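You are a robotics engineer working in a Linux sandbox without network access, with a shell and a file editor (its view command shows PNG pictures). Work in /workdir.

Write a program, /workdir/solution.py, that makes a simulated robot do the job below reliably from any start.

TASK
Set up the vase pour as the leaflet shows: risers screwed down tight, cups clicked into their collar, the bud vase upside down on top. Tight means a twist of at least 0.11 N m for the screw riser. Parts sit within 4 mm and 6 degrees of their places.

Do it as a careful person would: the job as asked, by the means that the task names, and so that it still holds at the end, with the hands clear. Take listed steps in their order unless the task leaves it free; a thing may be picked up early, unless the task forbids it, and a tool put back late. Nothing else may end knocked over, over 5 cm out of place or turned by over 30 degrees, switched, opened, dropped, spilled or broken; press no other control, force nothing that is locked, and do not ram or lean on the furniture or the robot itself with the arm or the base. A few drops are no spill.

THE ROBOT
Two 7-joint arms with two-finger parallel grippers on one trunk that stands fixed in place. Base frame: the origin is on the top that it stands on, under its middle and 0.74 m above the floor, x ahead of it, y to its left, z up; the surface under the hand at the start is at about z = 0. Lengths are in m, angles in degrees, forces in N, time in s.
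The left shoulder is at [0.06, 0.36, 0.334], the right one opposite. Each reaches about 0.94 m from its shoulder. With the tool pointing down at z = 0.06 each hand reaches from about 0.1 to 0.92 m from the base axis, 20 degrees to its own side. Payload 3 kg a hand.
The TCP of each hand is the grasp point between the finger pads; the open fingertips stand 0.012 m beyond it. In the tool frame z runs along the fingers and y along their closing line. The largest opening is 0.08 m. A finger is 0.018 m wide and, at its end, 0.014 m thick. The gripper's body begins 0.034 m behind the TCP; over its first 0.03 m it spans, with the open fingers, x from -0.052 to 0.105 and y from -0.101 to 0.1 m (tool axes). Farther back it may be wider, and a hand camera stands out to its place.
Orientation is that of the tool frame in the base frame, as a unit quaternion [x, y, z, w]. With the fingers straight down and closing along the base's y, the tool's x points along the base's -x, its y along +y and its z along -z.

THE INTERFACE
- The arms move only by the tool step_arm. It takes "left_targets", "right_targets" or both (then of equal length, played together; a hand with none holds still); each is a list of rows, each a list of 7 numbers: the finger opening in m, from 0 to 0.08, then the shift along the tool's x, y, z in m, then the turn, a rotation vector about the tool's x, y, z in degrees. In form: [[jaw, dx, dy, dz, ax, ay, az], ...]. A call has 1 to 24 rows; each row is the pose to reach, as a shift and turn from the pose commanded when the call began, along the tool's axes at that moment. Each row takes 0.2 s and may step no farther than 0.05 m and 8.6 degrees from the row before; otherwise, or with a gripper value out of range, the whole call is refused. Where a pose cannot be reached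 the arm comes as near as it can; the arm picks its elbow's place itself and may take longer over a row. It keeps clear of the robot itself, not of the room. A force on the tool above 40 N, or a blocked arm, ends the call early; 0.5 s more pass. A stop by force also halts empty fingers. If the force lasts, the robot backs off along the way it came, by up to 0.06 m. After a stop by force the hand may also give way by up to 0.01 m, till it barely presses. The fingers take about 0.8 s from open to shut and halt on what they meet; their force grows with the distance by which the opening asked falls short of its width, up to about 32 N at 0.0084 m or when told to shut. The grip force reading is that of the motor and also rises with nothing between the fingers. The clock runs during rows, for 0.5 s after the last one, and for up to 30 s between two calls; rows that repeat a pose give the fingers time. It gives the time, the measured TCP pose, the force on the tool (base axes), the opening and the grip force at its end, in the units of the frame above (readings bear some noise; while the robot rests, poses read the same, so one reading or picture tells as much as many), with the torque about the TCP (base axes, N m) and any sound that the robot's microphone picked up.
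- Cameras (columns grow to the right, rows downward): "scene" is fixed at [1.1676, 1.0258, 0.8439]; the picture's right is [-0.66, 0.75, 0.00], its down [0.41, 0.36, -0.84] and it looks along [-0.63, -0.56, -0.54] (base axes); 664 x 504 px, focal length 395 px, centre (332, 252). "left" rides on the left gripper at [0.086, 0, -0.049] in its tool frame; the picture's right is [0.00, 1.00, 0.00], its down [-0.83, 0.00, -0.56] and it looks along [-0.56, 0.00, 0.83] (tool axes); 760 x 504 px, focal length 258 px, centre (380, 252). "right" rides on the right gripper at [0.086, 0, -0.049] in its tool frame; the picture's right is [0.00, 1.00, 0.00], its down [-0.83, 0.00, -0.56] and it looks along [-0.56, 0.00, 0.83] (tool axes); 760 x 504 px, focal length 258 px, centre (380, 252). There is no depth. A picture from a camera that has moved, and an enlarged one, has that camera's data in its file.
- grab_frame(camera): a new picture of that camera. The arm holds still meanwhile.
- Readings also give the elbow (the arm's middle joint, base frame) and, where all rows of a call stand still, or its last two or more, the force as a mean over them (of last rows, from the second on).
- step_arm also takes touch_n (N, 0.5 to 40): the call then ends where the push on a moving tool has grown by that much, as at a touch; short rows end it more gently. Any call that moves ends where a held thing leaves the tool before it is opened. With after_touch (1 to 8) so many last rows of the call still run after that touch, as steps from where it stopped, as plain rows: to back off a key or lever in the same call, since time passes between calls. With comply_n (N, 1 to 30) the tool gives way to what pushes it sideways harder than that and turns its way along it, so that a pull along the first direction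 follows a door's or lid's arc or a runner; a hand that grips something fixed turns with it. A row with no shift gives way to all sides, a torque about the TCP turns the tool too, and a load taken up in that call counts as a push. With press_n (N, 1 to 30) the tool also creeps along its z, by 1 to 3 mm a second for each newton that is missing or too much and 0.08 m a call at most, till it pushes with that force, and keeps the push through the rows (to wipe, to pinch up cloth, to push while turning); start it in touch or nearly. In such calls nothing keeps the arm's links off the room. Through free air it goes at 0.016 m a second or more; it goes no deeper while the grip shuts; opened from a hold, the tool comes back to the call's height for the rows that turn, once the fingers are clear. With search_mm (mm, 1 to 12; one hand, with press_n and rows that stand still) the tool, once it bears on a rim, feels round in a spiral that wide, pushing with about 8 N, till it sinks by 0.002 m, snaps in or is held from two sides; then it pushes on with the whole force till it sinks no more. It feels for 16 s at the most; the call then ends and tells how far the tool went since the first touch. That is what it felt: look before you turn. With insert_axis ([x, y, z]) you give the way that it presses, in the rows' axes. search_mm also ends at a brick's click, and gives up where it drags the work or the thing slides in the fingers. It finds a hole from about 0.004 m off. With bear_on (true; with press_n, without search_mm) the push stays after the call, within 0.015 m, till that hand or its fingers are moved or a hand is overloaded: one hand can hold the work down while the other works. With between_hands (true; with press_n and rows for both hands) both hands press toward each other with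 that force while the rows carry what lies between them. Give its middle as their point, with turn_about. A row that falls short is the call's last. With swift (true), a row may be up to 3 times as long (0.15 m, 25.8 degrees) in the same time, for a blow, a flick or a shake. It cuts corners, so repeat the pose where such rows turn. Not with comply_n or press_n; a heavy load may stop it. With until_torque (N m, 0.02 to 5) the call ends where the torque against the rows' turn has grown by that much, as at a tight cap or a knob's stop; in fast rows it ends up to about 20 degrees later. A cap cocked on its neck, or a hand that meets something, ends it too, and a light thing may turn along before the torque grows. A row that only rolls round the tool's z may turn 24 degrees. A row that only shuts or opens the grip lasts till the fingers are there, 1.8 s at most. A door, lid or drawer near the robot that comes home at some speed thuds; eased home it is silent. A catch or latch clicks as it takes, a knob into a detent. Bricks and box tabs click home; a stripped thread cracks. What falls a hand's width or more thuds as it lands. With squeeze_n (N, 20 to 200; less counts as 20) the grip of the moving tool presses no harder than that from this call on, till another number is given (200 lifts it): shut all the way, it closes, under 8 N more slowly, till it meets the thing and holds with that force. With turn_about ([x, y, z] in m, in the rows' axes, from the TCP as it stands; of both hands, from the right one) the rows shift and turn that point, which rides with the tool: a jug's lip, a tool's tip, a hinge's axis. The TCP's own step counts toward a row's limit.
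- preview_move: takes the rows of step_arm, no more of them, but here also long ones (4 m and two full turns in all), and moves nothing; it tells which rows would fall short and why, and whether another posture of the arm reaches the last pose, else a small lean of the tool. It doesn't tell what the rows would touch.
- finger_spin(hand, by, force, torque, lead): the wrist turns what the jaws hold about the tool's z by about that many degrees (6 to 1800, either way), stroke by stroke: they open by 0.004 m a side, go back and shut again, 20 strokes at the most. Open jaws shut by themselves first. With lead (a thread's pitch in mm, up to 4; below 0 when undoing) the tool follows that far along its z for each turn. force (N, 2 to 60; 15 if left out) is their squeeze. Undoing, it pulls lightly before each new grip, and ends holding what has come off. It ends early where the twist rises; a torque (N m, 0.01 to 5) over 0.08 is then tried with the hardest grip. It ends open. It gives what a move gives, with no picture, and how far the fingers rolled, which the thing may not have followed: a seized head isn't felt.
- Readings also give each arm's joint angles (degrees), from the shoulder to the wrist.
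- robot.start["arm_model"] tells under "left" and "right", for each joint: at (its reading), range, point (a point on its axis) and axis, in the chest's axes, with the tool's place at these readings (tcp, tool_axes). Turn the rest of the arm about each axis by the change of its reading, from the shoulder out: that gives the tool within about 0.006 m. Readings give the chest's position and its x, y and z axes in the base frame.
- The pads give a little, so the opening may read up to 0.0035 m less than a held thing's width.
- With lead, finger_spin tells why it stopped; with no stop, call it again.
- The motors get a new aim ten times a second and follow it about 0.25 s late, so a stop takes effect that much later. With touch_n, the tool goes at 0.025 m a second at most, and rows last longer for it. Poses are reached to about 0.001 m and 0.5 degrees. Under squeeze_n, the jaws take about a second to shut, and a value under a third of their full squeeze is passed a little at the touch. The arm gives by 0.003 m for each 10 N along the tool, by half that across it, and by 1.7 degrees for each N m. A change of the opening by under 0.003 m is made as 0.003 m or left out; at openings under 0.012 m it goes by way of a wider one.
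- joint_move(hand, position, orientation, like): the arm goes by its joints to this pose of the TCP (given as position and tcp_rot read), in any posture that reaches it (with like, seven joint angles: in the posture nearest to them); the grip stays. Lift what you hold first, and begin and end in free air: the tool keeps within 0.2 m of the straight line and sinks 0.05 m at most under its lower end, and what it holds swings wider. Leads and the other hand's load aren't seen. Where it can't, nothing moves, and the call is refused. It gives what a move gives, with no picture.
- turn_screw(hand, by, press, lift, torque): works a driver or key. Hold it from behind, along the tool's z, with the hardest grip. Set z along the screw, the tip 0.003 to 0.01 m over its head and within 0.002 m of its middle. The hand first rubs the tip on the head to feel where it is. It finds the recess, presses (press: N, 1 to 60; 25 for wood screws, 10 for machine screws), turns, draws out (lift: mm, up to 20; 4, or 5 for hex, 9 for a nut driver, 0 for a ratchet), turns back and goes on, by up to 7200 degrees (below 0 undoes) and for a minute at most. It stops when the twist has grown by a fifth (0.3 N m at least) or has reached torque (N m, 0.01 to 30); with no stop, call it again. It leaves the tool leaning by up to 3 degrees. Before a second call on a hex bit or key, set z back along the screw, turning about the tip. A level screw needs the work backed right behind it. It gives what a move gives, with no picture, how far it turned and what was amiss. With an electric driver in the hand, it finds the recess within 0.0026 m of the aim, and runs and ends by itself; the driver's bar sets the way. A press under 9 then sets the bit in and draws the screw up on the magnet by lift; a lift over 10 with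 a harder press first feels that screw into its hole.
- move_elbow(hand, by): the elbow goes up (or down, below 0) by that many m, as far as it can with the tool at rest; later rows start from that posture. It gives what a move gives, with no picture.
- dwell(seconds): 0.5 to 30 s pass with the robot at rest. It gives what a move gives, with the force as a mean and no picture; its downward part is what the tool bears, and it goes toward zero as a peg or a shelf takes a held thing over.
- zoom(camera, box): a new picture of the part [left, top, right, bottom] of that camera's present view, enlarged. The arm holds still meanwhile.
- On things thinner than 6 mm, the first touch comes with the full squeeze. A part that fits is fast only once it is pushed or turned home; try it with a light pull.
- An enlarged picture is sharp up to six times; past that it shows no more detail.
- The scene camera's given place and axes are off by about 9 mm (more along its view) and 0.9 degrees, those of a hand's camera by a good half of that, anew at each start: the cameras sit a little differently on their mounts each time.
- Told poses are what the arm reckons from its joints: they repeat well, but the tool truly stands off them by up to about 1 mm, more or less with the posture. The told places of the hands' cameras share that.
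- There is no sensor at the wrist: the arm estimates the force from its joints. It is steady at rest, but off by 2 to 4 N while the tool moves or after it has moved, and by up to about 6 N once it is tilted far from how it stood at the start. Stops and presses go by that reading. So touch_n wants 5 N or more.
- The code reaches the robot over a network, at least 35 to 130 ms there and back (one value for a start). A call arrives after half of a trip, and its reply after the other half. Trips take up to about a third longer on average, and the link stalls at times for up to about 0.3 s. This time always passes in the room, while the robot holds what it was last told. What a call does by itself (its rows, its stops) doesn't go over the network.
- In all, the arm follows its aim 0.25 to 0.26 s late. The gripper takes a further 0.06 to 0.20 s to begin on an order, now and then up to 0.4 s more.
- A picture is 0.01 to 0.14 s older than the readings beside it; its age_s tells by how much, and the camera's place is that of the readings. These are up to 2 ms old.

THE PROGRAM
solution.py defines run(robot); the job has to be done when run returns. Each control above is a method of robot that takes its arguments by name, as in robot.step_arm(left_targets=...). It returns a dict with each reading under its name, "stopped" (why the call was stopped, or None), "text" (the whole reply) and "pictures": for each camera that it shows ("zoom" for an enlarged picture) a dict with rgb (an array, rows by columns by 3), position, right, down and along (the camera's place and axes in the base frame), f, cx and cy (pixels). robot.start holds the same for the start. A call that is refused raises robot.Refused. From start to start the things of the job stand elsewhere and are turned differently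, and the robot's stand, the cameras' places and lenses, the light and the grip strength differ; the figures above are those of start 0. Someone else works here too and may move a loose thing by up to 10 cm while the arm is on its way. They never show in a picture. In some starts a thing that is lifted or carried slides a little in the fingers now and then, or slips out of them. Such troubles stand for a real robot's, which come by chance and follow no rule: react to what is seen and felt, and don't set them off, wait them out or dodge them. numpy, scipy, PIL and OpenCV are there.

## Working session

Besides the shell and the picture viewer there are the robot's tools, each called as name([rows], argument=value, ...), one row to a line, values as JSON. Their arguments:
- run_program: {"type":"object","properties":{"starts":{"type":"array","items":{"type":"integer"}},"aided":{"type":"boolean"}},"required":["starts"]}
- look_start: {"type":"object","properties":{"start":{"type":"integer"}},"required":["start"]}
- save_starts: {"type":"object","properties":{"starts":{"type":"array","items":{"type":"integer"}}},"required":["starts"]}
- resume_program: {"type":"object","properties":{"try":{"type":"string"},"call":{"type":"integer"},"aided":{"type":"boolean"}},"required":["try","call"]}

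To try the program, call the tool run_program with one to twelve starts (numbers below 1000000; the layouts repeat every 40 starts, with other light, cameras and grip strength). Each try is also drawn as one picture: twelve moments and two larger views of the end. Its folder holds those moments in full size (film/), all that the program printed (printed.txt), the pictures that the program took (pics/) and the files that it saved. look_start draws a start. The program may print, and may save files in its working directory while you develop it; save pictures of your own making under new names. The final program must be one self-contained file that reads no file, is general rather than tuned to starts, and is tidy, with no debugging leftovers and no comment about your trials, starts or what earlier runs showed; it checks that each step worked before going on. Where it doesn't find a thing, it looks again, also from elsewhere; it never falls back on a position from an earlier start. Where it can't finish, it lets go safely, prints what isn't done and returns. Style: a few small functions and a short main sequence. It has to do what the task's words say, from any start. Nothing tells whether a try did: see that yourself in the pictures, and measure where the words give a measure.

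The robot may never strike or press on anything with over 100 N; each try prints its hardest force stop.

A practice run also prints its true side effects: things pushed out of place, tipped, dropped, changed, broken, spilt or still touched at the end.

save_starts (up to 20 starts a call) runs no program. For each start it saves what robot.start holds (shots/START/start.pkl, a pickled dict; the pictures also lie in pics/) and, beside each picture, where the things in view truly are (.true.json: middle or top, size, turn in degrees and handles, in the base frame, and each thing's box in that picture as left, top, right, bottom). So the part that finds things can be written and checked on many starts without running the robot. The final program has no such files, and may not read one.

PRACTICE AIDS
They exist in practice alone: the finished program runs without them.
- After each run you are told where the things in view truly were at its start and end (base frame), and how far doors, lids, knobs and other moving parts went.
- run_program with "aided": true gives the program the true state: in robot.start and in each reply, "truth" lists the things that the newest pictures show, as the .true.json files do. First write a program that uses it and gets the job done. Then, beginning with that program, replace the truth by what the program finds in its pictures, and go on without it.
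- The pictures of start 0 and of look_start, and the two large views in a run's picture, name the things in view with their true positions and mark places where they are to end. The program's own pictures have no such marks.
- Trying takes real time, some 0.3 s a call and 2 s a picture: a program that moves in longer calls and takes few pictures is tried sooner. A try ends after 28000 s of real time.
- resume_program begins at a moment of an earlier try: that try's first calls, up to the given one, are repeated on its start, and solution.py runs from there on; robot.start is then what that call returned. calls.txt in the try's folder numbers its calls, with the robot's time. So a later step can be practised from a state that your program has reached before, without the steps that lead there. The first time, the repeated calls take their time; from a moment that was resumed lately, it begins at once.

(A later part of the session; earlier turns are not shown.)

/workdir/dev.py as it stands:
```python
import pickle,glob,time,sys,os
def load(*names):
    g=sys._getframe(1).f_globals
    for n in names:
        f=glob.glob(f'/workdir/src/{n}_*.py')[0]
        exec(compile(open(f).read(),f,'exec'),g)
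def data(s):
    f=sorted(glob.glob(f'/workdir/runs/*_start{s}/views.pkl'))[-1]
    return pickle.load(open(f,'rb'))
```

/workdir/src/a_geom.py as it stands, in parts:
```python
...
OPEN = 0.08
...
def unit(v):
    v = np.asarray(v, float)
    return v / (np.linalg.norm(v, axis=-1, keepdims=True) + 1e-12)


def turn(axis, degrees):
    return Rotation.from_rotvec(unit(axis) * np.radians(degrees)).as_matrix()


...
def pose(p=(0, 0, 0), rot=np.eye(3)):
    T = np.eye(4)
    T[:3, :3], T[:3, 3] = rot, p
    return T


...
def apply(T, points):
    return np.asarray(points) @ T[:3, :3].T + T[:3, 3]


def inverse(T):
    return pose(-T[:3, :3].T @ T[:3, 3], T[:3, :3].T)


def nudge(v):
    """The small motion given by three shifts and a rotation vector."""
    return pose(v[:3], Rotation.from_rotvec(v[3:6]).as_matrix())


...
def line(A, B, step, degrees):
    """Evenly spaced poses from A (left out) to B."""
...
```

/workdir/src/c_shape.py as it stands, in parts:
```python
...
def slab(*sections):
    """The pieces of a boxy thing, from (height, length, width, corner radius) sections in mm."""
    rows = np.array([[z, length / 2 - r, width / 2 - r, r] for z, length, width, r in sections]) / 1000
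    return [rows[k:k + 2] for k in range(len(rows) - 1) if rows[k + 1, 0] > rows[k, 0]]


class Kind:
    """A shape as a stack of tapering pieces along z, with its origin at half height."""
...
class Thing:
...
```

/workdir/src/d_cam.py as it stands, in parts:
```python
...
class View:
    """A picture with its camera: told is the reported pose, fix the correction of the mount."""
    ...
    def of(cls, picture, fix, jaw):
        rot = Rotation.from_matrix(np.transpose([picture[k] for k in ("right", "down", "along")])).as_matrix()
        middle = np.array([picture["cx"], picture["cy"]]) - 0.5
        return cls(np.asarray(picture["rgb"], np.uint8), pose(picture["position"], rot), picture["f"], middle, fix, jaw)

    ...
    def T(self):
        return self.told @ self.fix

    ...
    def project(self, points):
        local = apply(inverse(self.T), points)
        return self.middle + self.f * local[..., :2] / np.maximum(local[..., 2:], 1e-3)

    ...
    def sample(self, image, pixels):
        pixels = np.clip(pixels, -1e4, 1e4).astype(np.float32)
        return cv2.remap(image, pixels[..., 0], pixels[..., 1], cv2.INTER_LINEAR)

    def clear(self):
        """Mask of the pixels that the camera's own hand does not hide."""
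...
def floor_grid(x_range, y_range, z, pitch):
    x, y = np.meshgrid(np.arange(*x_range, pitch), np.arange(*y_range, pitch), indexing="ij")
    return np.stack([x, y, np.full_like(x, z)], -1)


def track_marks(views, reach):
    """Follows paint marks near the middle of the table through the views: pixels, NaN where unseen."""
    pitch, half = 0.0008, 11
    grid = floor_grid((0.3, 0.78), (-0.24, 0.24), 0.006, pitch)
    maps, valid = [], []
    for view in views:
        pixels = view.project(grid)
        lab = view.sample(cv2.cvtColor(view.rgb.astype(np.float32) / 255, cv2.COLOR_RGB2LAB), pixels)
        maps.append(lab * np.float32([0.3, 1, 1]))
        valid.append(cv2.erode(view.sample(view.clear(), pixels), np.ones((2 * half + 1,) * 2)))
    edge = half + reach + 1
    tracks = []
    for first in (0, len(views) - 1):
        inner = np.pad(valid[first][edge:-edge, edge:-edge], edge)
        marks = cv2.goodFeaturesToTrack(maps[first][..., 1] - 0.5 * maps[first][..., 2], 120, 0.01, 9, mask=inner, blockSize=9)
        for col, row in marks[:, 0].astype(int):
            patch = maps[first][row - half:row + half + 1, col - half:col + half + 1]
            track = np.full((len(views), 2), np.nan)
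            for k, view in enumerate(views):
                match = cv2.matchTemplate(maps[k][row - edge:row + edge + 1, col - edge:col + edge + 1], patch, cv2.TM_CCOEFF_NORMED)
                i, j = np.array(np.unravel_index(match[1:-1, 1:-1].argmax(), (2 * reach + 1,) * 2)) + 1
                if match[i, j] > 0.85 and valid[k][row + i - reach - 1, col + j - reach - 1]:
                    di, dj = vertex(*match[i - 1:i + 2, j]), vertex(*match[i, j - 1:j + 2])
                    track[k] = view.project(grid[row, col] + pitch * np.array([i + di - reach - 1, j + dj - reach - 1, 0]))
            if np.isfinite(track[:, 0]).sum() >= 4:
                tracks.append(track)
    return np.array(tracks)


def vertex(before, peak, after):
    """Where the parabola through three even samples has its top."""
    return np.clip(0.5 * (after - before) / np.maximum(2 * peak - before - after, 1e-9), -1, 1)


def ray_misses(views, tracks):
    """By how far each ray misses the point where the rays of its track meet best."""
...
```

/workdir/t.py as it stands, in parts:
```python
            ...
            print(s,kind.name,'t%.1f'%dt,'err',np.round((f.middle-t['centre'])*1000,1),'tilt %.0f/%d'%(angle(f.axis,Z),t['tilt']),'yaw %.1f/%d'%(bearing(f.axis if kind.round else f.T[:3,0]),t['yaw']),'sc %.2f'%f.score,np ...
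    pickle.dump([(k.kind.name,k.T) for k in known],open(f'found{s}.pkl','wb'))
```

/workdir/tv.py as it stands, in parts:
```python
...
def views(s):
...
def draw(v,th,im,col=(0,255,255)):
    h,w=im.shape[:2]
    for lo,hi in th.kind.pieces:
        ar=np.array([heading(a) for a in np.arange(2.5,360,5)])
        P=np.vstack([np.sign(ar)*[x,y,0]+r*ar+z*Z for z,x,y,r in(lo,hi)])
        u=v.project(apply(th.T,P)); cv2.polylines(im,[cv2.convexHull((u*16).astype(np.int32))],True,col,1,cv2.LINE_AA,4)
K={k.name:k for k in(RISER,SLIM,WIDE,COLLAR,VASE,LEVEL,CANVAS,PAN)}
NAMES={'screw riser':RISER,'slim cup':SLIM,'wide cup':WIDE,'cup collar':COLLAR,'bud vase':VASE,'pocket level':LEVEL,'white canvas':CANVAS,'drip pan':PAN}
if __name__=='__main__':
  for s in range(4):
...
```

```bash
cd /workdir && cat > t2.py <<'EOF'
from dev import *
load('a','b','c','d')
fixes=pickle.load(open('fixes.pkl','rb'))
class V2(View):
    lens=np.zeros(5)
    def rays(self,pixels):
        flat=(np.asarray(pixels,float)-self.middle)/self.f
        s,k,a,b,k2=self.lens
        flat=flat+[a,b]; r2=(flat**2).sum(-1,keepdims=True)
        flat=flat*(1+s+k*r2+k2*r2*r2)
        return unit(np.concatenate([flat,np.ones_like(flat[...,:1])],-1)@self.T[:3,:3].T)
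for s in range(12):
    out,truth,start=data(s)
    for side in('right','left'):
        V=[V2.of(p,fixes[s,side],OPEN) for sd,tag,p in out if sd==side and tag=='cal']
        tr=track_marks(V,7); seen=np.isfinite(tr[...,0])
        o=[]
        for use in([],[0],[1],[0,1],[0,1,2,3]):
            def misses(v):
                l=np.zeros(5); l[use]=v[6:]
                for w in V: w.fix=nudge(v); w.lens=l
                return ray_misses(V,tr)[0]
            v=np.r_[fixes[s,side][:3,3],Rotation.from_matrix(fixes[s,side][:3,:3]).as_rotvec(),np.zeros(len(use))]
            v=least_squares(lambda v:np.r_[misses(v).ravel(),v*0.003],v,loss='cauchy',f_scale=0.0003).x
            w=np.linalg.norm(misses(v),axis=2)[seen]; z=np.median(ray_misses(V,tr)[1][:,2])
            o.append('%.2f z%.1f %s'%(np.median(w)*1000,z*1000,np.round(v[6:]*100,1)))
        print(s,side[0],' | '.join(o))
EOF
python3 t2.py
```

```text
0 r 0.24 z6.9 [] | 0.24 z6.9 [0.1] | 0.24 z6.8 [0.7] | 0.24 z6.9 [0.4 1. ] | 0.21 z7.2 [ 0.6  0.6 -0.5  0.6]
0 l 0.15 z6.4 [] | 0.14 z6.4 [0.7] | 0.15 z6.4 [-0.6] | 0.14 z6.4 [ 0.7 -0.4] | 0.13 z6.6 [ 0.7 -0.  -0.2  0.2]
1 r 0.15 z6.1 [] | 0.15 z6.1 [-0.3] | 0.15 z6.1 [0.] | 0.15 z6.1 [-0.4 -0.2] | 0.14 z6.2 [-0.4 -0.2  0.2  0.2]
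1 l 0.20 z6.9 [] | 0.20 z6.9 [0.2] | 0.20 z6.9 [-0.6] | 0.20 z6.9 [ 0.  -0.6] | 0.20 z6.9 [ 0.1 -0.9  0.3 -0.1]
2 r 0.15 z6.7 [] | 0.15 z6.8 [0.6] | 0.15 z6.7 [-0.2] | 0.15 z6.8 [ 0.6 -0. ] | 0.15 z7.1 [0.6 0.6 0.4 0.4]
2 l 0.19 z6.8 [] | 0.19 z6.8 [0.5] | 0.19 z6.8 [-0.1] | 0.19 z6.8 [0.6 0.4] | 0.17 z6.9 [ 0.6  0.1 -0.1  0.6]
3 r 0.22 z6.3 [] | 0.22 z6.3 [0.1] | 0.22 z6.3 [0.1] | 0.22 z6.3 [0.1 0.1] | 0.22 z6.4 [0.1 0.2 0.  0. ]
3 l 0.20 z7.2 [] | 0.20 z7.2 [-0.3] | 0.21 z7.2 [-0.6] | 0.20 z7.2 [-0.6 -1.1] | 0.20 z7.2 [-0.6 -1.3  0.1 -0.1]
4 r 0.50 z6.0 [] | 0.49 z5.6 [-1.2] | 0.50 z6.0 [-0.1] | 0.47 z5.5 [-1.6 -1.4] | 0.43 z6.3 [-1.8 -1.4  0.5  0.9]
4 l 0.29 z7.0 [] | 0.29 z6.9 [-1.5] | 0.30 z7.0 [0.8] | 0.29 z6.9 [-1.8 -0.8] | 0.28 z6.8 [-1.9 -0.7  0.  -0.4]
5 r 0.27 z7.1 [] | 0.27 z7.1 [0.1] | 0.27 z7.1 [1.2] | 0.25 z7.1 [0.6 1.6] | 0.23 z7.5 [ 0.5  0.3 -0.5  0.8]
5 l 0.18 z6.8 [] | 0.18 z6.8 [0.6] | 0.19 z6.8 [-0.6] | 0.18 z6.7 [ 0.6 -0.4] | 0.18 z6.7 [ 0.6 -1.4  0.3  0. ]
6 r 0.19 z5.8 [] | 0.19 z5.8 [0.5] | 0.19 z5.8 [-0.4] | 0.19 z5.8 [ 0.5 -0.1] | 0.18 z5.7 [ 0.5 -0.  -0.2 -0.2]
6 l 0.16 z6.4 [] | 0.14 z6.4 [-0.8] | 0.16 z6.4 [0.5] | 0.14 z6.4 [-0.9 -0.1] | 0.14 z6.4 [-0.9 -0.4  0.1  0. ]
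7 r 0.10 z6.2 [] | 0.10 z6.2 [0.] | 0.10 z6.2 [-0.3] | 0.10 z6.2 [-0.  -0.3] | 0.10 z6.2 [-0.  -0.2  0.  -0.1]
7 l 0.16 z7.0 [] | 0.16 z7.0 [-0.] | 0.16 z7.0 [-0.2] | 0.16 z7.0 [-0.1 -0.3] | 0.15 z6.9 [-0.1 -0.6  0.2 -0.3]
8 r 0.21 z6.3 [] | 0.20 z6.3 [-0.2] | 0.19 z6.3 [1.7] | 0.19 z6.4 [0.1 1.7] | 0.16 z6.8 [ 0.3  0.3 -0.5  0.7]
8 l 0.25 z7.3 [] | 0.25 z7.5 [1.6] | 0.25 z7.4 [-1.] | 0.25 z7.5 [1.6 0.2] | 0.20 z7.7 [ 1.9  0.5 -0.3  1. ]
9 r 0.21 z6.6 [] | 0.21 z6.7 [0.3] | 0.22 z6.6 [0.7] | 0.21 z6.7 [0.5 1.1] | 0.20 z6.9 [ 0.5  0.7 -0.2  0.1]
9 l 0.28 z6.4 [] | 0.28 z6.4 [0.2] | 0.29 z6.4 [-0.3] | 0.29 z6.4 [ 0.1 -0.2] | 0.27 z6.5 [ 0.2 -0.4  0.1  0.3]
10 r 0.14 z6.4 [] | 0.14 z6.3 [-0.3] | 0.14 z6.4 [0.5] | 0.13 z6.4 [-0.2  0.3] | 0.13 z6.5 [-0.1 -0.  -0.1  0.3]
10 l 0.22 z6.7 [] | 0.22 z6.7 [0.5] | 0.22 z6.7 [-1.1] | 0.22 z6.7 [ 0.4 -0.9] | 0.21 z6.7 [ 0.3 -0.3 -0.4  0.1]
11 r 0.15 z6.7 [] | 0.15 z6.7 [0.1] | 0.15 z6.7 [-0.] | 0.15 z6.7 [0.2 0.1] | 0.14 z6.7 [ 0.2 -0.   0.2  0.4]
11 l 0.18 z6.8 [] | 0.17 z6.7 [-0.8] | 0.18 z6.8 [0.] | 0.17 z6.7 [-0.8 -0.3] | 0.16 z6.6 [-0.8 -0.5  0.1 -0.2]
```

```bash
cd /workdir && cat > t2.py <<'EOF'
exec(open('tv.py').read().split("if __name__")[0])
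s=0
V,truth=views(s)
F=[Thing(K[n],T) for n,T in pickle.load(open(f'found{s}.pkl','rb'))]
ims=[]
for v in [v for v in V if v.side=='right' and v.tag=='sur']+[v for v in V if v.side=='right' and v.tag=='zoom'][:1]:
    z=4 if v.tag=='sur' else 1
    w=replace(v,rgb=cv2.resize(v.rgb,None,fx=z,fy=z,interpolation=cv2.INTER_CUBIC),f=v.f*z,middle=(v.middle+0.5)*z-0.5)
    im=w.rgb.copy()
    for f in F:
        t=min([t for t in truth if NAMES.get(t['name']) is f.kind],key=lambda t:np.linalg.norm(t['centre']-f.middle))
        if f.kind is not PAN: draw(w,Thing(f.kind,pose(t['centre'],f.T[:3,:3])),im)
    t=[t for t in truth if t['name']=='parts board' and t['centre'][1]<0][0]
    draw(w,Thing(Kind('b','',slab((0,220,290,0),(9,220,290,0))),pose(t['centre'],turn(Z,t['yaw']))),im,(255,255,0))
    u=w.project([0.6,-0.3,0.02]).astype(int) if z>1 else np.array([380,252])
    im=np.pad(im,((500,500),(500,500),(0,0)))
    ims.append(im[u[1]+500-300:u[1]+500+300,u[0]+500-400:u[0]+500+400])
cv2.imwrite('m.png',np.vstack([np.hstack(ims[:2]),np.hstack(ims[2:])])[...,::-1])
EOF
python3 t2.py
```

```text
(no output)
```

View /workdir/m.png

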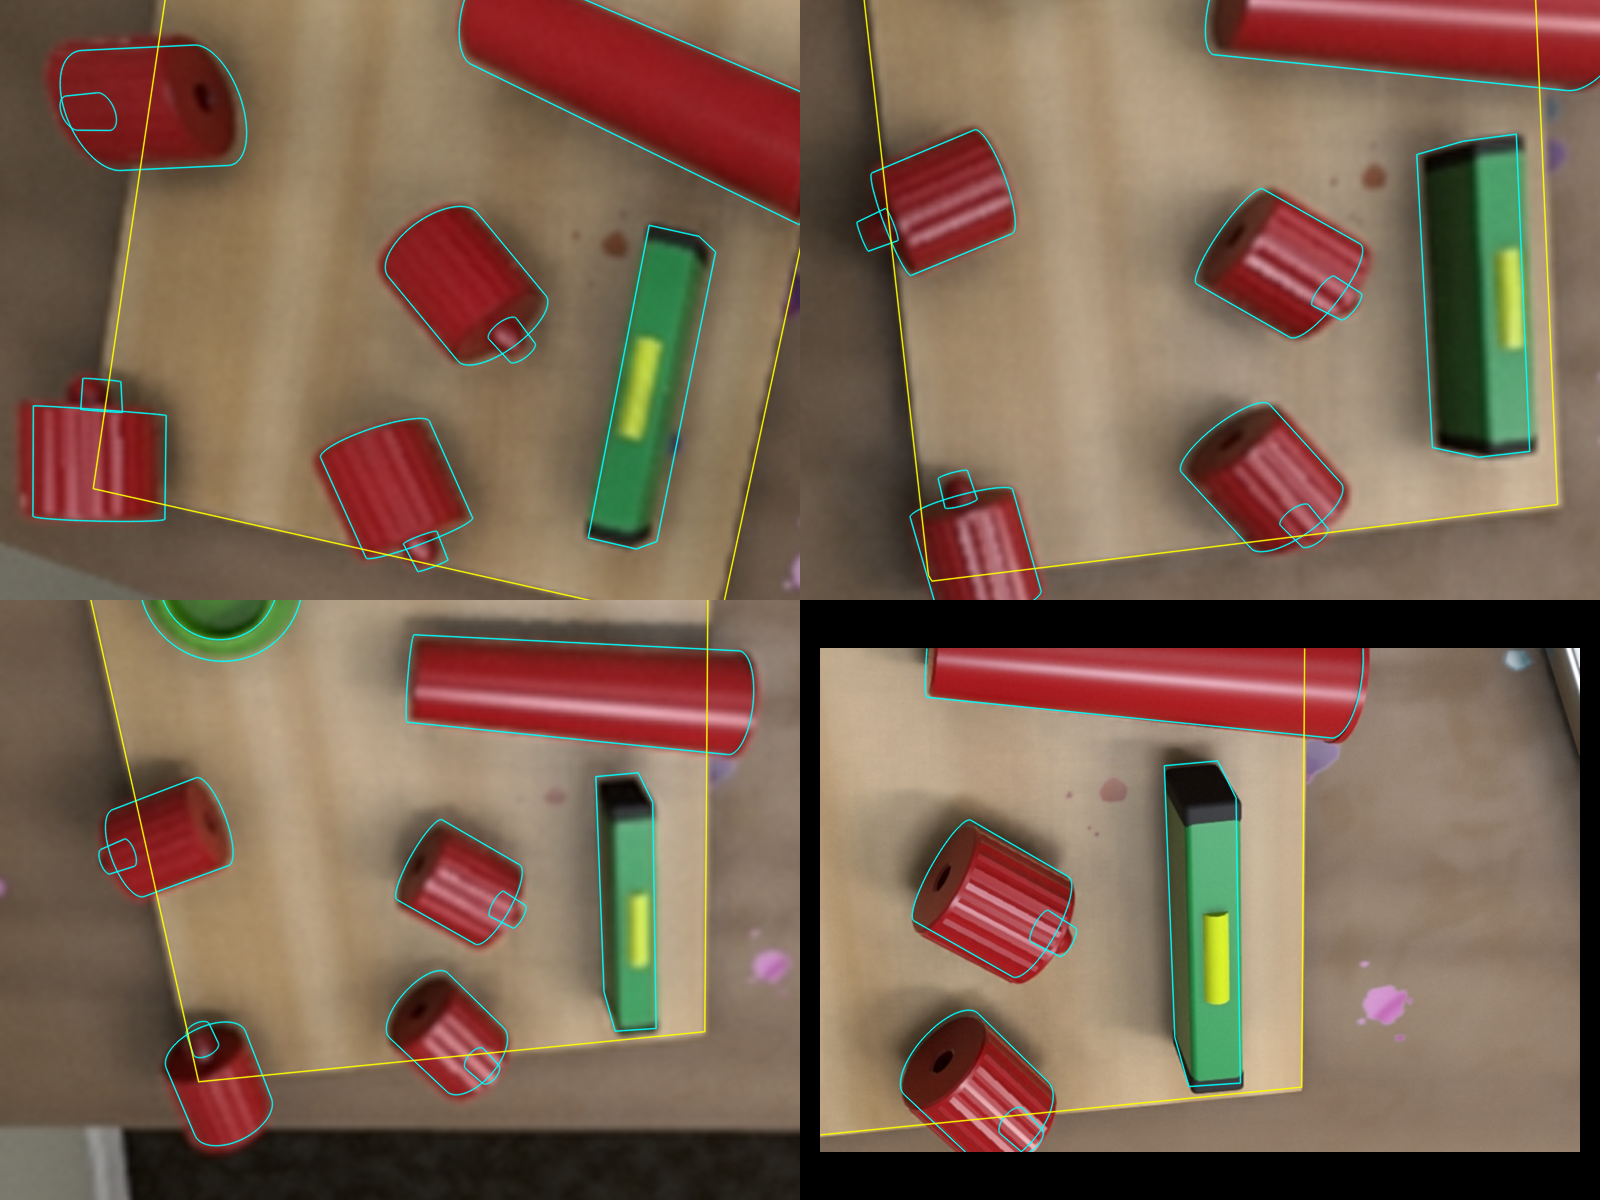

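```bash
cd /workdir && cat > t2.py <<'EOF'
from dev import *
load('a','b','c','d')
def ca(ims,c):
    best=[]
    S=np.arange(-0.012,0.0121,0.002)
    for s in S:
        tot=0
        for im in ims:
            h,w=im.shape[:2]; im=im.astype(np.float32)
            M=cv2.getRotationMatrix2D(((w-1)/2,(h-1)/2),0,1+s)
            a=cv2.warpAffine(cv2.GaussianBlur(im[...,c],(0,0),1.2),M,(w,h),flags=cv2.INTER_CUBIC|cv2.WARP_INVERSE_MAP,borderMode=cv2.BORDER_REPLICATE)
            g=cv2.GaussianBlur(im[...,1],(0,0),1.2)
            for d in((1,0),(0,1)):
                tot+=np.sum(cv2.Sobel(a,-1,*d)[10:-10,10:-10]*cv2.Sobel(g,-1,*d)[10:-10,10:-10])
        best.append(tot)
    k=np.clip(np.argmax(best),1,len(S)-2)
    return S[k]+0.002*vertex(*best[k-1:k+2])
for s in range(12):
    out,truth,start=data(s)
    o=[]
    for side in('right','left'):
        ims=[np.asarray(p['rgb']) for sd,tag,p in out if sd==side and tag=='cal'][:3]
        o.append('%s R %.2f%% B %.2f%%'%(side,ca(ims,0)*100,ca(ims,2)*100))
    print(s,*o)
print({k:v for k,v in out[0][2].items() if k!='rgb'})
EOF
python3 t2.py
```

```text
0 right R 0.03% B 0.01% left R 0.02% B 0.01%
1 right R 0.01% B 0.00% left R 0.02% B 0.00%
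2 right R 0.01% B 0.01% left R 0.02% B 0.01%
3 right R 0.02% B 0.01% left R 0.01% B 0.01%
4 right R 0.02% B 0.00% left R 0.02% B 0.00%
5 right R 0.02% B -0.00% left R 0.03% B -0.00%
6 right R 0.01% B 0.00% left R 0.02% B -0.00%
7 right R 0.01% B -0.00% left R 0.02% B 0.01%
8 right R 0.01% B -0.01% left R 0.02% B 0.00%
9 right R 0.01% B -0.00% left R 0.02% B -0.00%
10 right R 0.02% B 0.00% left R 0.03% B 0.00%
11 right R 0.01% B 0.01% left R 0.02% B 0.01%
{'position': array([0.5609, 0.0111, 0.3001]), 'right': array([ 0.3449, -0.9386,  0.0018]), 'down': array([-0.9359, -0.3439,  0.0761]), 'along': array([-0.0708, -0.0279, -0.9971]), 'f': 258.5, 'cx': 380.0, 'cy': 252.0, 'age_s': 0.032}
```

```bash
cd /workdir && cat > t2.py <<'EOF'
from dev import *
load('a','b','c')
exec(open('src/d_cam.py').read().replace("(0.3, 0.78), (-0.24, 0.24)","(0.25, 0.8), (-0.45, 0.45)").replace("for first in (0, len(views) - 1)","for first in (0,4,5,7)").replace("120, 0.01","100, 0.003"))
fixes=pickle.load(open('fixes.pkl','rb'))
class V2(View):
    lens=np.zeros(5)
    def rays(self,pixels):
        flat=(np.asarray(pixels,float)-self.middle)/self.f
        s,k,a,b,k2=self.lens
        flat=flat+[a,b]; r2=(flat**2).sum(-1,keepdims=True)
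        flat=flat*(1+s+k*r2+k2*r2*r2)
        return unit(np.concatenate([flat,np.ones_like(flat[...,:1])],-1)@self.T[:3,:3].T)
for s in range(12):
    out,truth,start=data(s)
    for side in('right','left'):
        V=[V2.of(p,fixes[s,side],OPEN) for sd,tag,p in out if sd==side and tag!='zoom']
        tr=track_marks(V,12); seen=np.isfinite(tr[...,0])
        o=[]
        for use in([],[0],[0,1],[0,1,2,3]):
            def misses(v):
                l=np.zeros(5); l[use]=v[6:]
                for w in V: w.fix=nudge(v); w.lens=l
                return ray_misses(V,tr)[0]
            v=np.r_[fixes[s,side][:3,3],Rotation.from_matrix(fixes[s,side][:3,:3]).as_rotvec(),np.zeros(len(use))]
            v=least_squares(lambda v:np.r_[misses(v).ravel(),v*0.003],v,loss='cauchy',f_scale=0.0003).x
            w=np.linalg.norm(misses(v),axis=2)[seen]; z=np.median(ray_misses(V,tr)[1][:,2])
            o.append('%.2f z%.1f a%.1f %s'%(np.median(w)*1000,z*1000,v[2]*1000,np.round(v[6:]*100,1)))
        print(s,side[0],'a%.1f'%(fixes[s,side][2,3]*1000),' | '.join(o))
EOF
python3 t2.py
```

```text
0 r a2.8 0.31 z7.0 a5.6 [] | 0.31 z7.0 a3.9 [-0.5] | 0.31 z7.0 a3.8 [-0.6 -0. ] | 0.30 z7.1 a3.7 [-0.5 -0.1 -0.1  0.2]
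0 l a0.5 0.32 z6.4 a2.4 [] | 0.31 z6.4 a0.6 [-0.6] | 0.28 z6.5 a1.8 [-0.3  0.2] | 0.28 z6.4 a1.8 [-0.3  0.3 -0.3 -0.1]
1 r a-4.5 0.20 z6.1 a-4.4 [] | 0.20 z6.1 a-4.9 [-0.1] | 0.20 z6.1 a-4.8 [-0.1  0. ] | 0.20 z6.1 a-5.0 [-0.2  0.   0.1 -0.1]
1 l a1.3 0.20 z6.9 a1.8 [] | 0.19 z6.8 a0.4 [-0.5] | 0.20 z6.9 a1.8 [-0.   0.1] | 0.20 z6.9 a1.8 [-0.   0.1 -0.   0. ]
2 r a-2.4 0.24 z6.4 a-1.9 [] | 0.23 z6.4 a-1.1 [0.2] | 0.23 z6.4 a-1.7 [ 0.1 -0.1] | 0.22 z6.6 a-2.2 [ 0.  -0.   0.3  0.3]
2 l a5.5 0.33 z6.7 a6.4 [] | 0.30 z6.7 a3.2 [-1.] | 0.28 z6.7 a4.7 [-0.6  0.3] | 0.25 z6.8 a5.1 [-0.5  0.3 -0.1  0.7]
3 r a-1.1 0.22 z6.4 a-1.8 [] | 0.22 z6.4 a-1.6 [0.1] | 0.23 z6.4 a-1.5 [0.1 0. ] | 0.23 z6.3 a-1.4 [ 0.1  0.  -0.  -0.1]
3 l a-1.3 0.22 z7.3 a-2.3 [] | 0.22 z7.3 a-3.0 [-0.2] | 0.22 z7.3 a-3.0 [-0.2 -0. ] | 0.22 z7.3 a-3.0 [-0.2 -0.   0.1 -0. ]
4 r a-3.3 0.44 z5.6 a-7.6 [] | 0.44 z5.4 a-9.8 [-0.7] | 0.44 z5.5 a-8.3 [-0.4  0.2] | 0.42 z6.1 a-9.3 [-0.5  0.1  0.1  0.7]
4 l a6.9 0.36 z7.0 a3.9 [] | 0.36 z7.0 a3.7 [-0.1] | 0.35 z7.1 a4.9 [0.2 0.2] | 0.34 z7.2 a5.0 [0.3 0.1 0.  0.2]
5 r a-2.2 0.33 z6.8 a-1.4 [] | 0.31 z6.7 a-5.7 [-1.3] | 0.30 z6.7 a-3.5 [-0.8  0.2] | 0.29 z7.0 a-3.2 [-0.5  0.1 -0.5  0.4]
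5 l a-9.6 0.31 z6.5 a-7.7 [] | 0.30 z6.5 a-8.3 [-0.2] | 0.30 z6.5 a-6.8 [0.2 0.2] | 0.29 z6.4 a-6.7 [ 0.3  0.1  0.3 -0.2]
6 r a-0.1 0.28 z5.9 a2.4 [] | 0.28 z5.9 a1.4 [-0.3] | 0.28 z5.9 a1.4 [-0.3 -0. ] | 0.27 z5.9 a1.4 [-0.3  0.   0.1  0. ]
6 l a-1.8 0.32 z6.2 a-2.5 [] | 0.30 z6.2 a-6.4 [-1.1] | 0.26 z6.3 a-4.9 [-0.8  0.2] | 0.26 z6.3 a-5.0 [-0.7  0.1  0.2  0.1]
7 r a-4.0 0.23 z6.1 a-6.0 [] | 0.23 z6.1 a-6.8 [-0.2] | 0.21 z6.1 a-6.1 [-0.2  0.2] | 0.21 z6.1 a-6.1 [-0.2  0.2 -0.1 -0.1]
7 l a0.0 0.18 z7.1 a-0.2 [] | 0.18 z7.1 a0.3 [0.1] | 0.18 z7.2 a0.2 [ 0.1 -0. ] | 0.17 z7.1 a0.2 [ 0.1 -0.   0.1 -0.2]
8 r a-7.1 0.30 z6.0 a-5.6 [] | 0.28 z6.0 a-7.5 [-0.5] | 0.26 z6.1 a-6.5 [-0.4  0.2] | 0.25 z6.3 a-6.4 [-0.2  0.1 -0.5  0.2]
8 l a-2.2 0.38 z7.1 a4.1 [] | 0.38 z7.0 a1.9 [-0.7] | 0.38 z7.1 a1.5 [-0.8 -0.1] | 0.37 z7.1 a1.6 [-0.9 -0.  -0.6  0.5]
9 r a-1.5 0.30 z6.8 a-1.6 [] | 0.30 z6.8 a-1.2 [0.1] | 0.28 z6.8 a-0.2 [0.3 0.2] | 0.27 z6.8 a-0.3 [ 0.3  0.1 -0.3  0. ]
9 l a-6.7 0.30 z6.7 a-5.4 [] | 0.30 z6.7 a-4.7 [0.2] | 0.30 z6.7 a-4.4 [0.3 0.1] | 0.30 z6.7 a-4.2 [0.4 0.  0.2 0. ]
10 r a6.4 0.19 z6.3 a6.3 [] | 0.18 z6.3 a5.2 [-0.4] | 0.19 z6.3 a5.1 [-0.4 -0. ] | 0.19 z6.3 a5.1 [-0.4 -0.  -0.1 -0. ]
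10 l a3.1 0.25 z6.6 a2.8 [] | 0.24 z6.6 a4.5 [0.5] | 0.24 z6.6 a4.7 [0.6 0. ] | 0.23 z6.6 a4.9 [ 0.6  0.1 -0.2  0.2]
11 r a3.1 0.21 z6.6 a2.6 [] | 0.21 z6.6 a3.0 [0.1] | 0.20 z6.7 a3.8 [0.3 0.1] | 0.20 z6.7 a3.7 [ 0.3  0.1 -0.1  0.2]
11 l a-4.6 0.22 z6.9 a-4.1 [] | 0.21 z6.9 a-5.6 [-0.5] | 0.21 z6.9 a-5.9 [-0.5 -0. ] | 0.21 z6.8 a-5.7 [-0.4 -0.   0.1 -0.1]
```

```bash
cd /workdir && cat > t2.py <<'EOF'
exec(open('tv.py').read().split("if __name__")[0])
rows=[]
for s,side in((0,'right'),(1,'left'),(6,'right')):
    V,truth=views(s)
    V=[v for v in V if v.side==side and v.tag!='zoom']
    m=np.all([v.masks['grey'] for v in V],0).astype(np.uint8)*255
    mean=np.mean([v.rgb for v in V],0).astype(np.uint8)
    z=5
    def crop(a): return cv2.resize(np.hstack([a[340:470,190:300],a[340:470,460:570]]),None,fx=z,fy=z,interpolation=cv2.INTER_CUBIC)
    im=crop(mean); mm=crop(m)>127
    im=np.clip(im*1.6,0,255).astype(np.uint8)
    cv2.drawContours(im,cv2.findContours(mm.astype(np.uint8),cv2.RETR_LIST,cv2.CHAIN_APPROX_NONE)[0],-1,(255,0,0),1)
    v=V[0]; tool=v.told@inverse(MOUNT)
    for sg,x0 in((-1,190),(1,350)):
        P=np.array([0,sg*0.0471,0.003])+CORNERS*[0.009,0.007,0.009]
        u=(v.project(apply(tool,P))+0.5-[x0,340])*z
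        for a in range(8):
            for b in range(a):
                if np.abs(CORNERS[a]-CORNERS[b]).sum()==2: cv2.line(im,tuple(u[a].astype(int)),tuple(u[b].astype(int)),(0,255,255),1)
    rows.append(im[:450])
cv2.imwrite('m.png',np.vstack(rows)[...,::-1])
EOF
python3 t2.py
```

```text
(no output)
```

View /workdir/m.png

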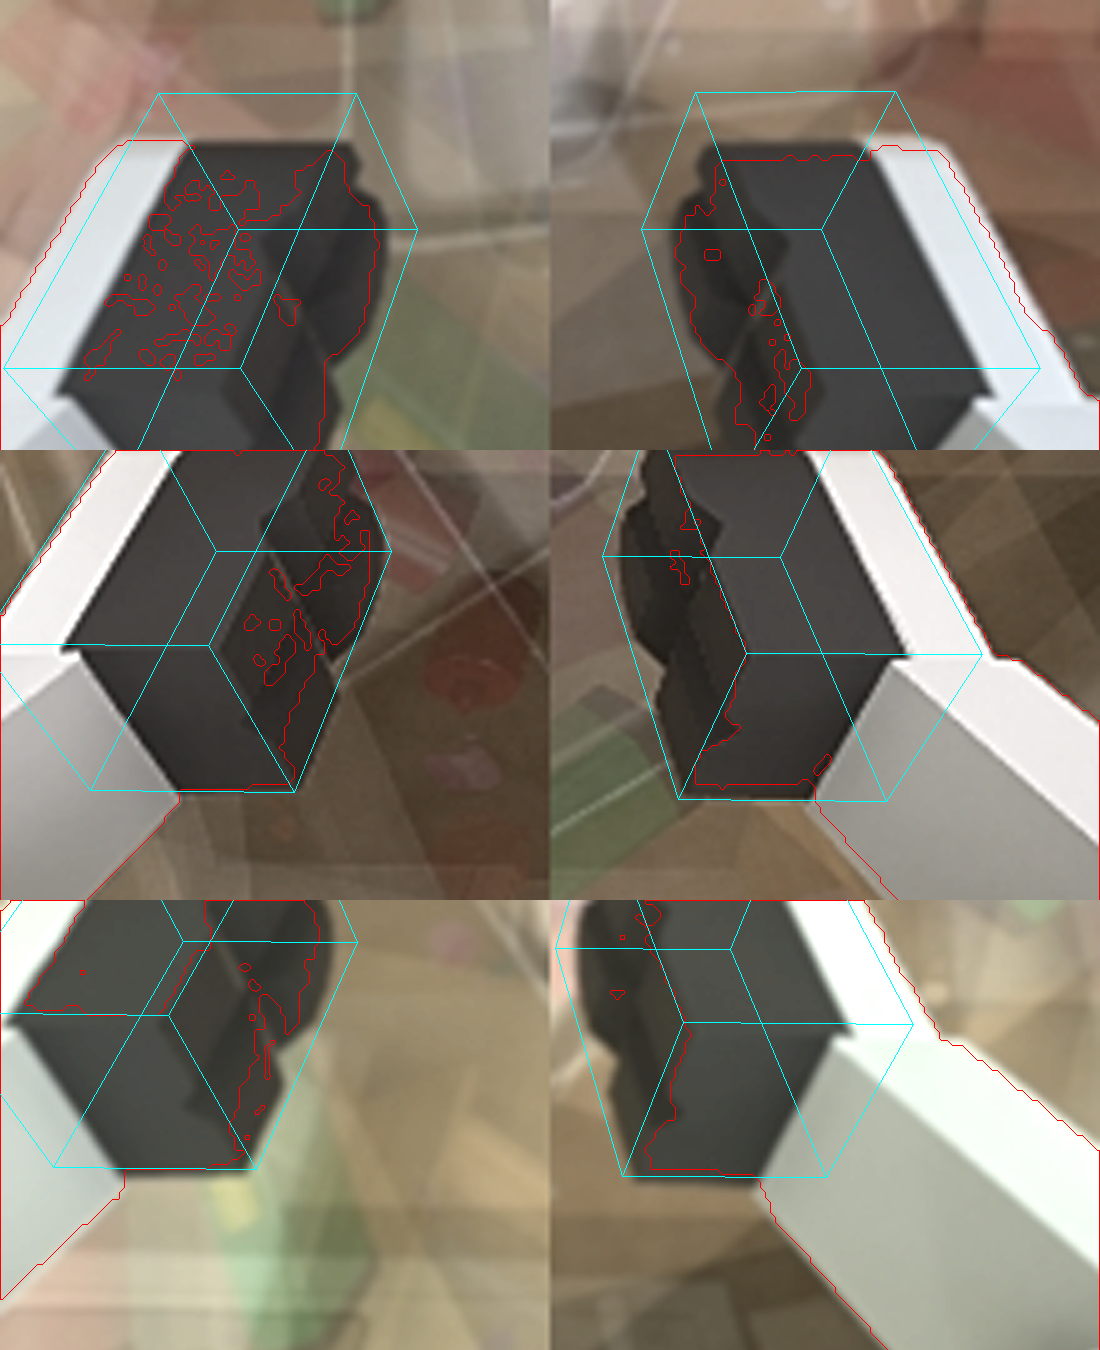

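```bash
cd /workdir && cat > t2.py <<'EOF'
from dev import *
load('a','b','c')
exec(open('src/d_cam.py').read().replace("(0.3, 0.78), (-0.24, 0.24)","(0.25, 0.8), (-0.45, 0.45)").replace("for first in (0, len(views) - 1)","for first in (0,4,5,7)").replace("120, 0.01","100, 0.003"))
fixes=pickle.load(open('fixes.pkl','rb'))
D=[]; ims=[]
for s in range(12):
    out,truth,start=data(s)
    for side in('right','left'):
        V=[View.of(p,fixes[s,side],OPEN) for sd,tag,p in out if sd==side and tag!='zoom']
        tr=track_marks(V,12)
        def misses(v):
            for w in V: w.fix=nudge(v)
            return ray_misses(V,tr)[0]
        v=np.r_[fixes[s,side][:3,3],Rotation.from_matrix(fixes[s,side][:3,:3]).as_rotvec()]
        v=least_squares(lambda v:np.r_[misses(v).ravel(),v*0.003],v,loss='cauchy',f_scale=0.0003).x
        g=floor_grid((0.35,0.7),(-0.5,0.5),0,0.01)
        tab=np.median(np.vstack([w.sample(w.rgb,w.project(g))[w.sample(w.clear(),w.project(g))>0] for w in V]),0)
        A=np.array([w.rgb[...,1] for w in V],np.float32)*110/tab[1]
        D.append((s,side,v,tr,A[:,320:470,170:590].copy()))
        ims.append(np.hstack([np.sort(A,0)[-2][325:455,190:300],np.sort(A,0)[-2][325:455,460:570]]))
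pickle.dump(D,open('pads.pkl','wb'))
cv2.imwrite('m.png',cv2.resize(np.clip(np.vstack([np.hstack(ims[k:k+4]) for k in range(0,24,4)])*1.3,0,255).astype(np.uint8),None,fx=1.6,fy=1.6))
EOF
python3 t2.py
```

```text
(no output)
```

View /workdir/m.png

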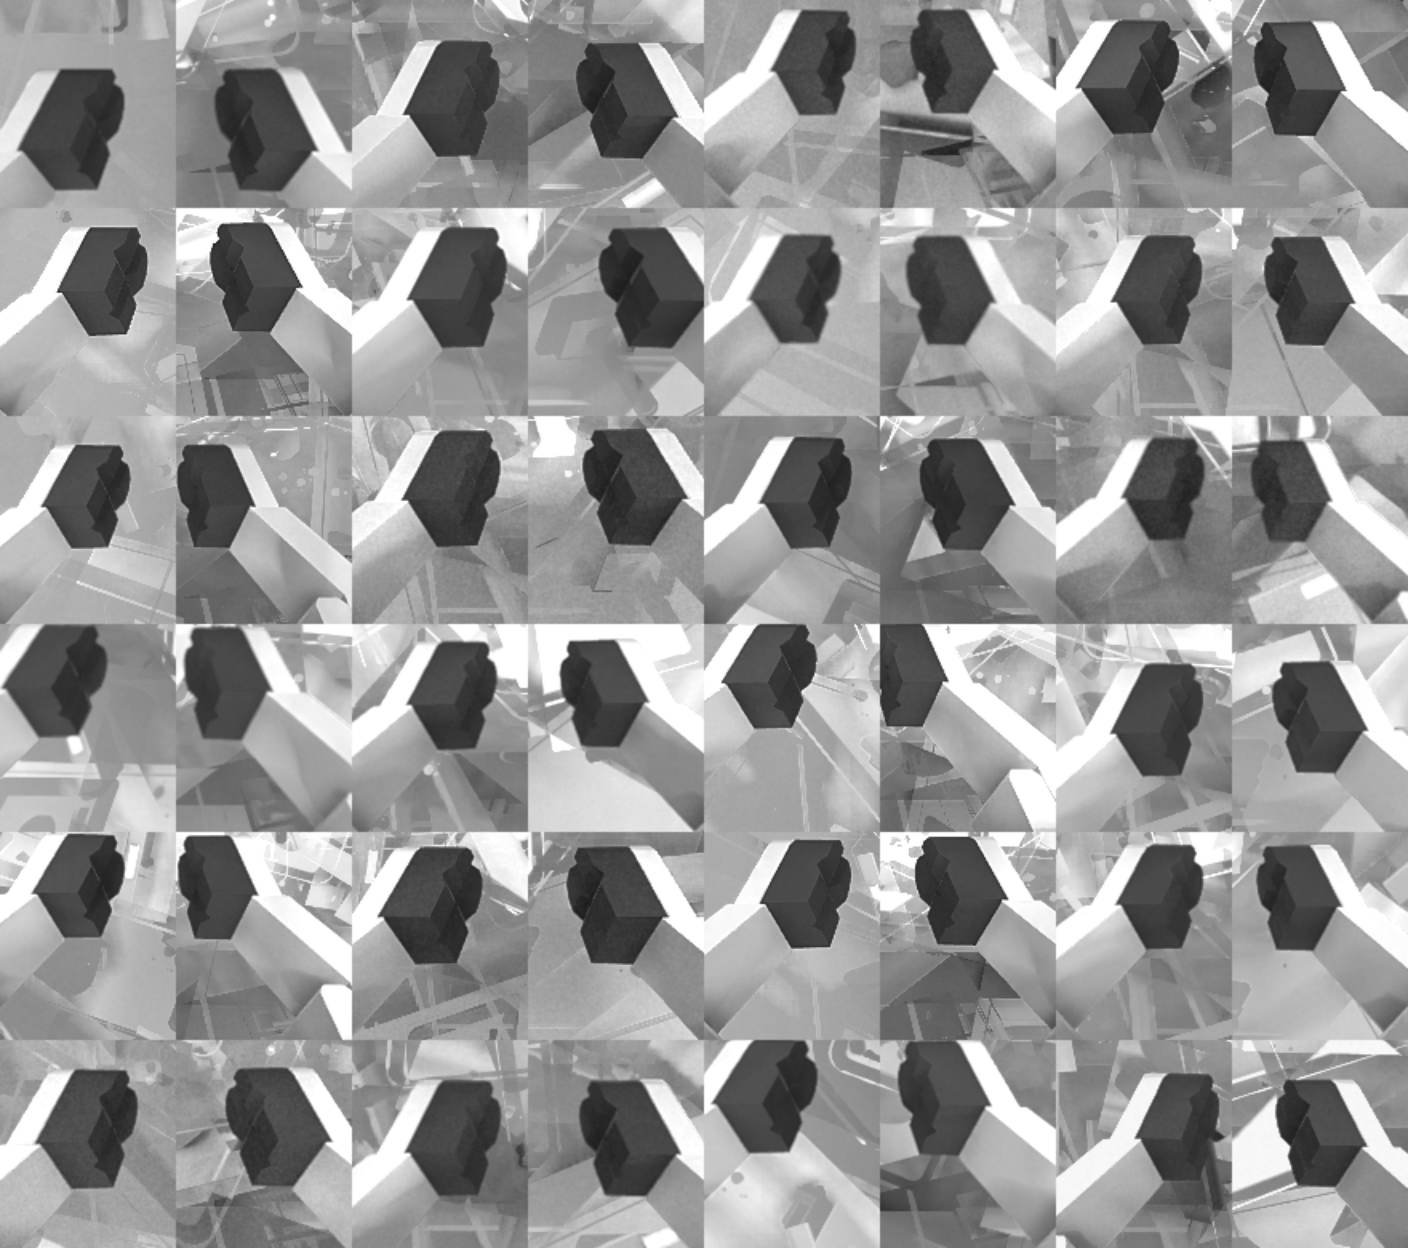

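```bash
cd /workdir && cat > t2.py <<'EOF'
from dev import *
load('a','b','c','d')
D=pickle.load(open('pads.pkl','rb'))
rows=[]
for s,side,v,tr,A in D:
    out,truth,start=data(s)
    V=[View.of(p,nudge(v),OPEN) for sd,tag,p in out if sd==side and tag!='zoom']
    top=np.max([w.rgb[...,1] for w in V],0).astype(np.float32)
    C=[];ar=[]
    for sg in(-1,1):
        u=V[0].project(apply(V[0].told@inverse(MOUNT),[0,sg*0.044,0.003])).astype(int)
        x0,y0=u-[70,75]; W=cv2.GaussianBlur(top[y0:y0+150,x0:x0+140],(0,0),0.7)
        lev=np.percentile(W,8)
        m=cv2.morphologyEx((W<lev*1.0+25).astype(np.uint8),cv2.MORPH_OPEN,np.ones((5,5)))
        n,lab,st,ce=cv2.connectedComponentsWithStats(m); k=1+st[1:,4].argmax()
        C.append(ce[k]+[x0,y0]); ar.append(st[k,4])
    rows.append((s,side,v,V[0],np.array(C),ar,lev))
def cam(v,w): return replace(w,told=MOUNT,fix=nudge(v))
def res(p): return np.array([(cam(v,w).project([[p[0],-p[1],p[2]],[p[0],p[1],p[2]]])-C).ravel() for s,side,v,w,C,ar,lev in rows]).ravel()
p=least_squares(res,[0,0.044,0.003],loss='soft_l1').x; print(p*1000)
for s,side,v,w,C,ar,lev in rows:
    t=least_squares(lambda t:(cam(np.r_[t,v[3:]],w).project([[p[0],-p[1],p[2]],[p[0],p[1],p[2]]])-C).ravel(),v[:3])
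    print(s,side[0],ar,int(lev),'marks',np.round(v[:3]*1000,1),'pads-marks',np.round((t.x-v[:3])*1000,1),'res',np.round(t.fun[1],1))
EOF
python3 t2.py
```

```text
[ 0.9762846  44.49478303  1.37743807]
0 r [np.int32(3442), np.int32(3365)] 54 marks [ 2.1 -7.9  5.6] pads-marks [-0.2  0.3  0.5] res 0.3
0 l [np.int32(3026), np.int32(3118)] 55 marks [-2.  -3.9  2.4] pads-marks [-0.3 -0.1  0.1] res -0.2
1 r [np.int32(2454), np.int32(2430)] 50 marks [-1.7  0.9 -4.4] pads-marks [-0.3  0.4 -0.6] res -0.2
1 l [np.int32(3148), np.int32(2936)] 67 marks [5.  1.3 1.8] pads-marks [-0.4 -0.2 -0.1] res -0.2
2 r [np.int32(2630), np.int32(2847)] 63 marks [ 0.2 -0.4 -1.9] pads-marks [0.1 0.2 0.2] res 1.3
2 l [np.int32(3208), np.int32(3593)] 63 marks [-5.3  2.2  6.4] pads-marks [-0.3  0.3  0.5] res -0.4
3 r [np.int32(2638), np.int32(2466)] 58 marks [ 1.6 -1.5 -1.8] pads-marks [0.2 0.4 0.4] res -1.0
3 l [np.int32(2665), np.int32(2645)] 83 marks [-0.2 -2.5 -2.3] pads-marks [-0.   0.1  0. ] res 0.1
4 r [np.int32(2396), np.int32(2236)] 75 marks [ 4.8 -3.5 -7.6] pads-marks [ 0.2  0.5 -0.5] res -0.1
4 l [np.int32(3078), np.int32(3211)] 50 marks [-2.4  2.4  3.9] pads-marks [-0.1  0.2  0.4] res -0.2
5 r [np.int32(2808), np.int32(2858)] 51 marks [-1.5  0.5 -1.4] pads-marks [0.  0.  0.5] res 0.4
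5 l [np.int32(4382), np.int32(3803)] 79 marks [ 0.7 -2.2 -7.7] pads-marks [  0.2 -14.2 -17.3] res -10.6
6 r [np.int32(3071), np.int32(2696)] 72 marks [7.5 5.4 2.4] pads-marks [-0.1  0.2 -0.5] res 0.4
6 l [np.int32(2626), np.int32(2560)] 75 marks [ 0.   1.9 -2.5] pads-marks [-0.1 -0.4 -0.1] res -0.3
7 r [np.int32(2639), np.int32(2206)] 54 marks [ 7.3  4.1 -6. ] pads-marks [ 0.1 -0.2  0.6] res -0.0
7 l [np.int32(2851), np.int32(2846)] 69 marks [-1.9 -3.  -0.2] pads-marks [ 0.1 -0.1 -0.2] res -0.0
8 r [np.int32(2549), np.int32(2264)] 52 marks [ 6.   2.6 -5.6] pads-marks [ 0.  -0.1  0.4] res -0.0
8 l [np.int32(3269), np.int32(3237)] 50 marks [1.5 1.7 4.1] pads-marks [0.3 0.9 0.7] res 0.2
9 r [np.int32(2634), np.int32(2633)] 65 marks [-0.6  3.  -1.6] pads-marks [-0.  -0.   0.3] res -0.2
9 l [np.int32(2437), np.int32(2470)] 78 marks [ 1.5  0.7 -5.4] pads-marks [ 0.1  0.4 -0.3] res -0.2
10 r [np.int32(3275), np.int32(3342)] 62 marks [-1.4  0.1  6.3] pads-marks [ 0.   0.2 -0.7] res 0.0
10 l [np.int32(3711), np.int32(3122)] 57 marks [-1.4 -3.7  2.8] pads-marks [-1.3 -1.9 -2.6] res -3.3
11 r [np.int32(3148), np.int32(2875)] 64 marks [5.3 7.  2.6] pads-marks [ 0.1 -0.5  0.6] res 0.5
11 l [np.int32(2884), np.int32(2562)] 91 marks [-3.4 -4.2 -4.1] pads-marks [-0.3 -1.5 -1. ] res -3.2
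```

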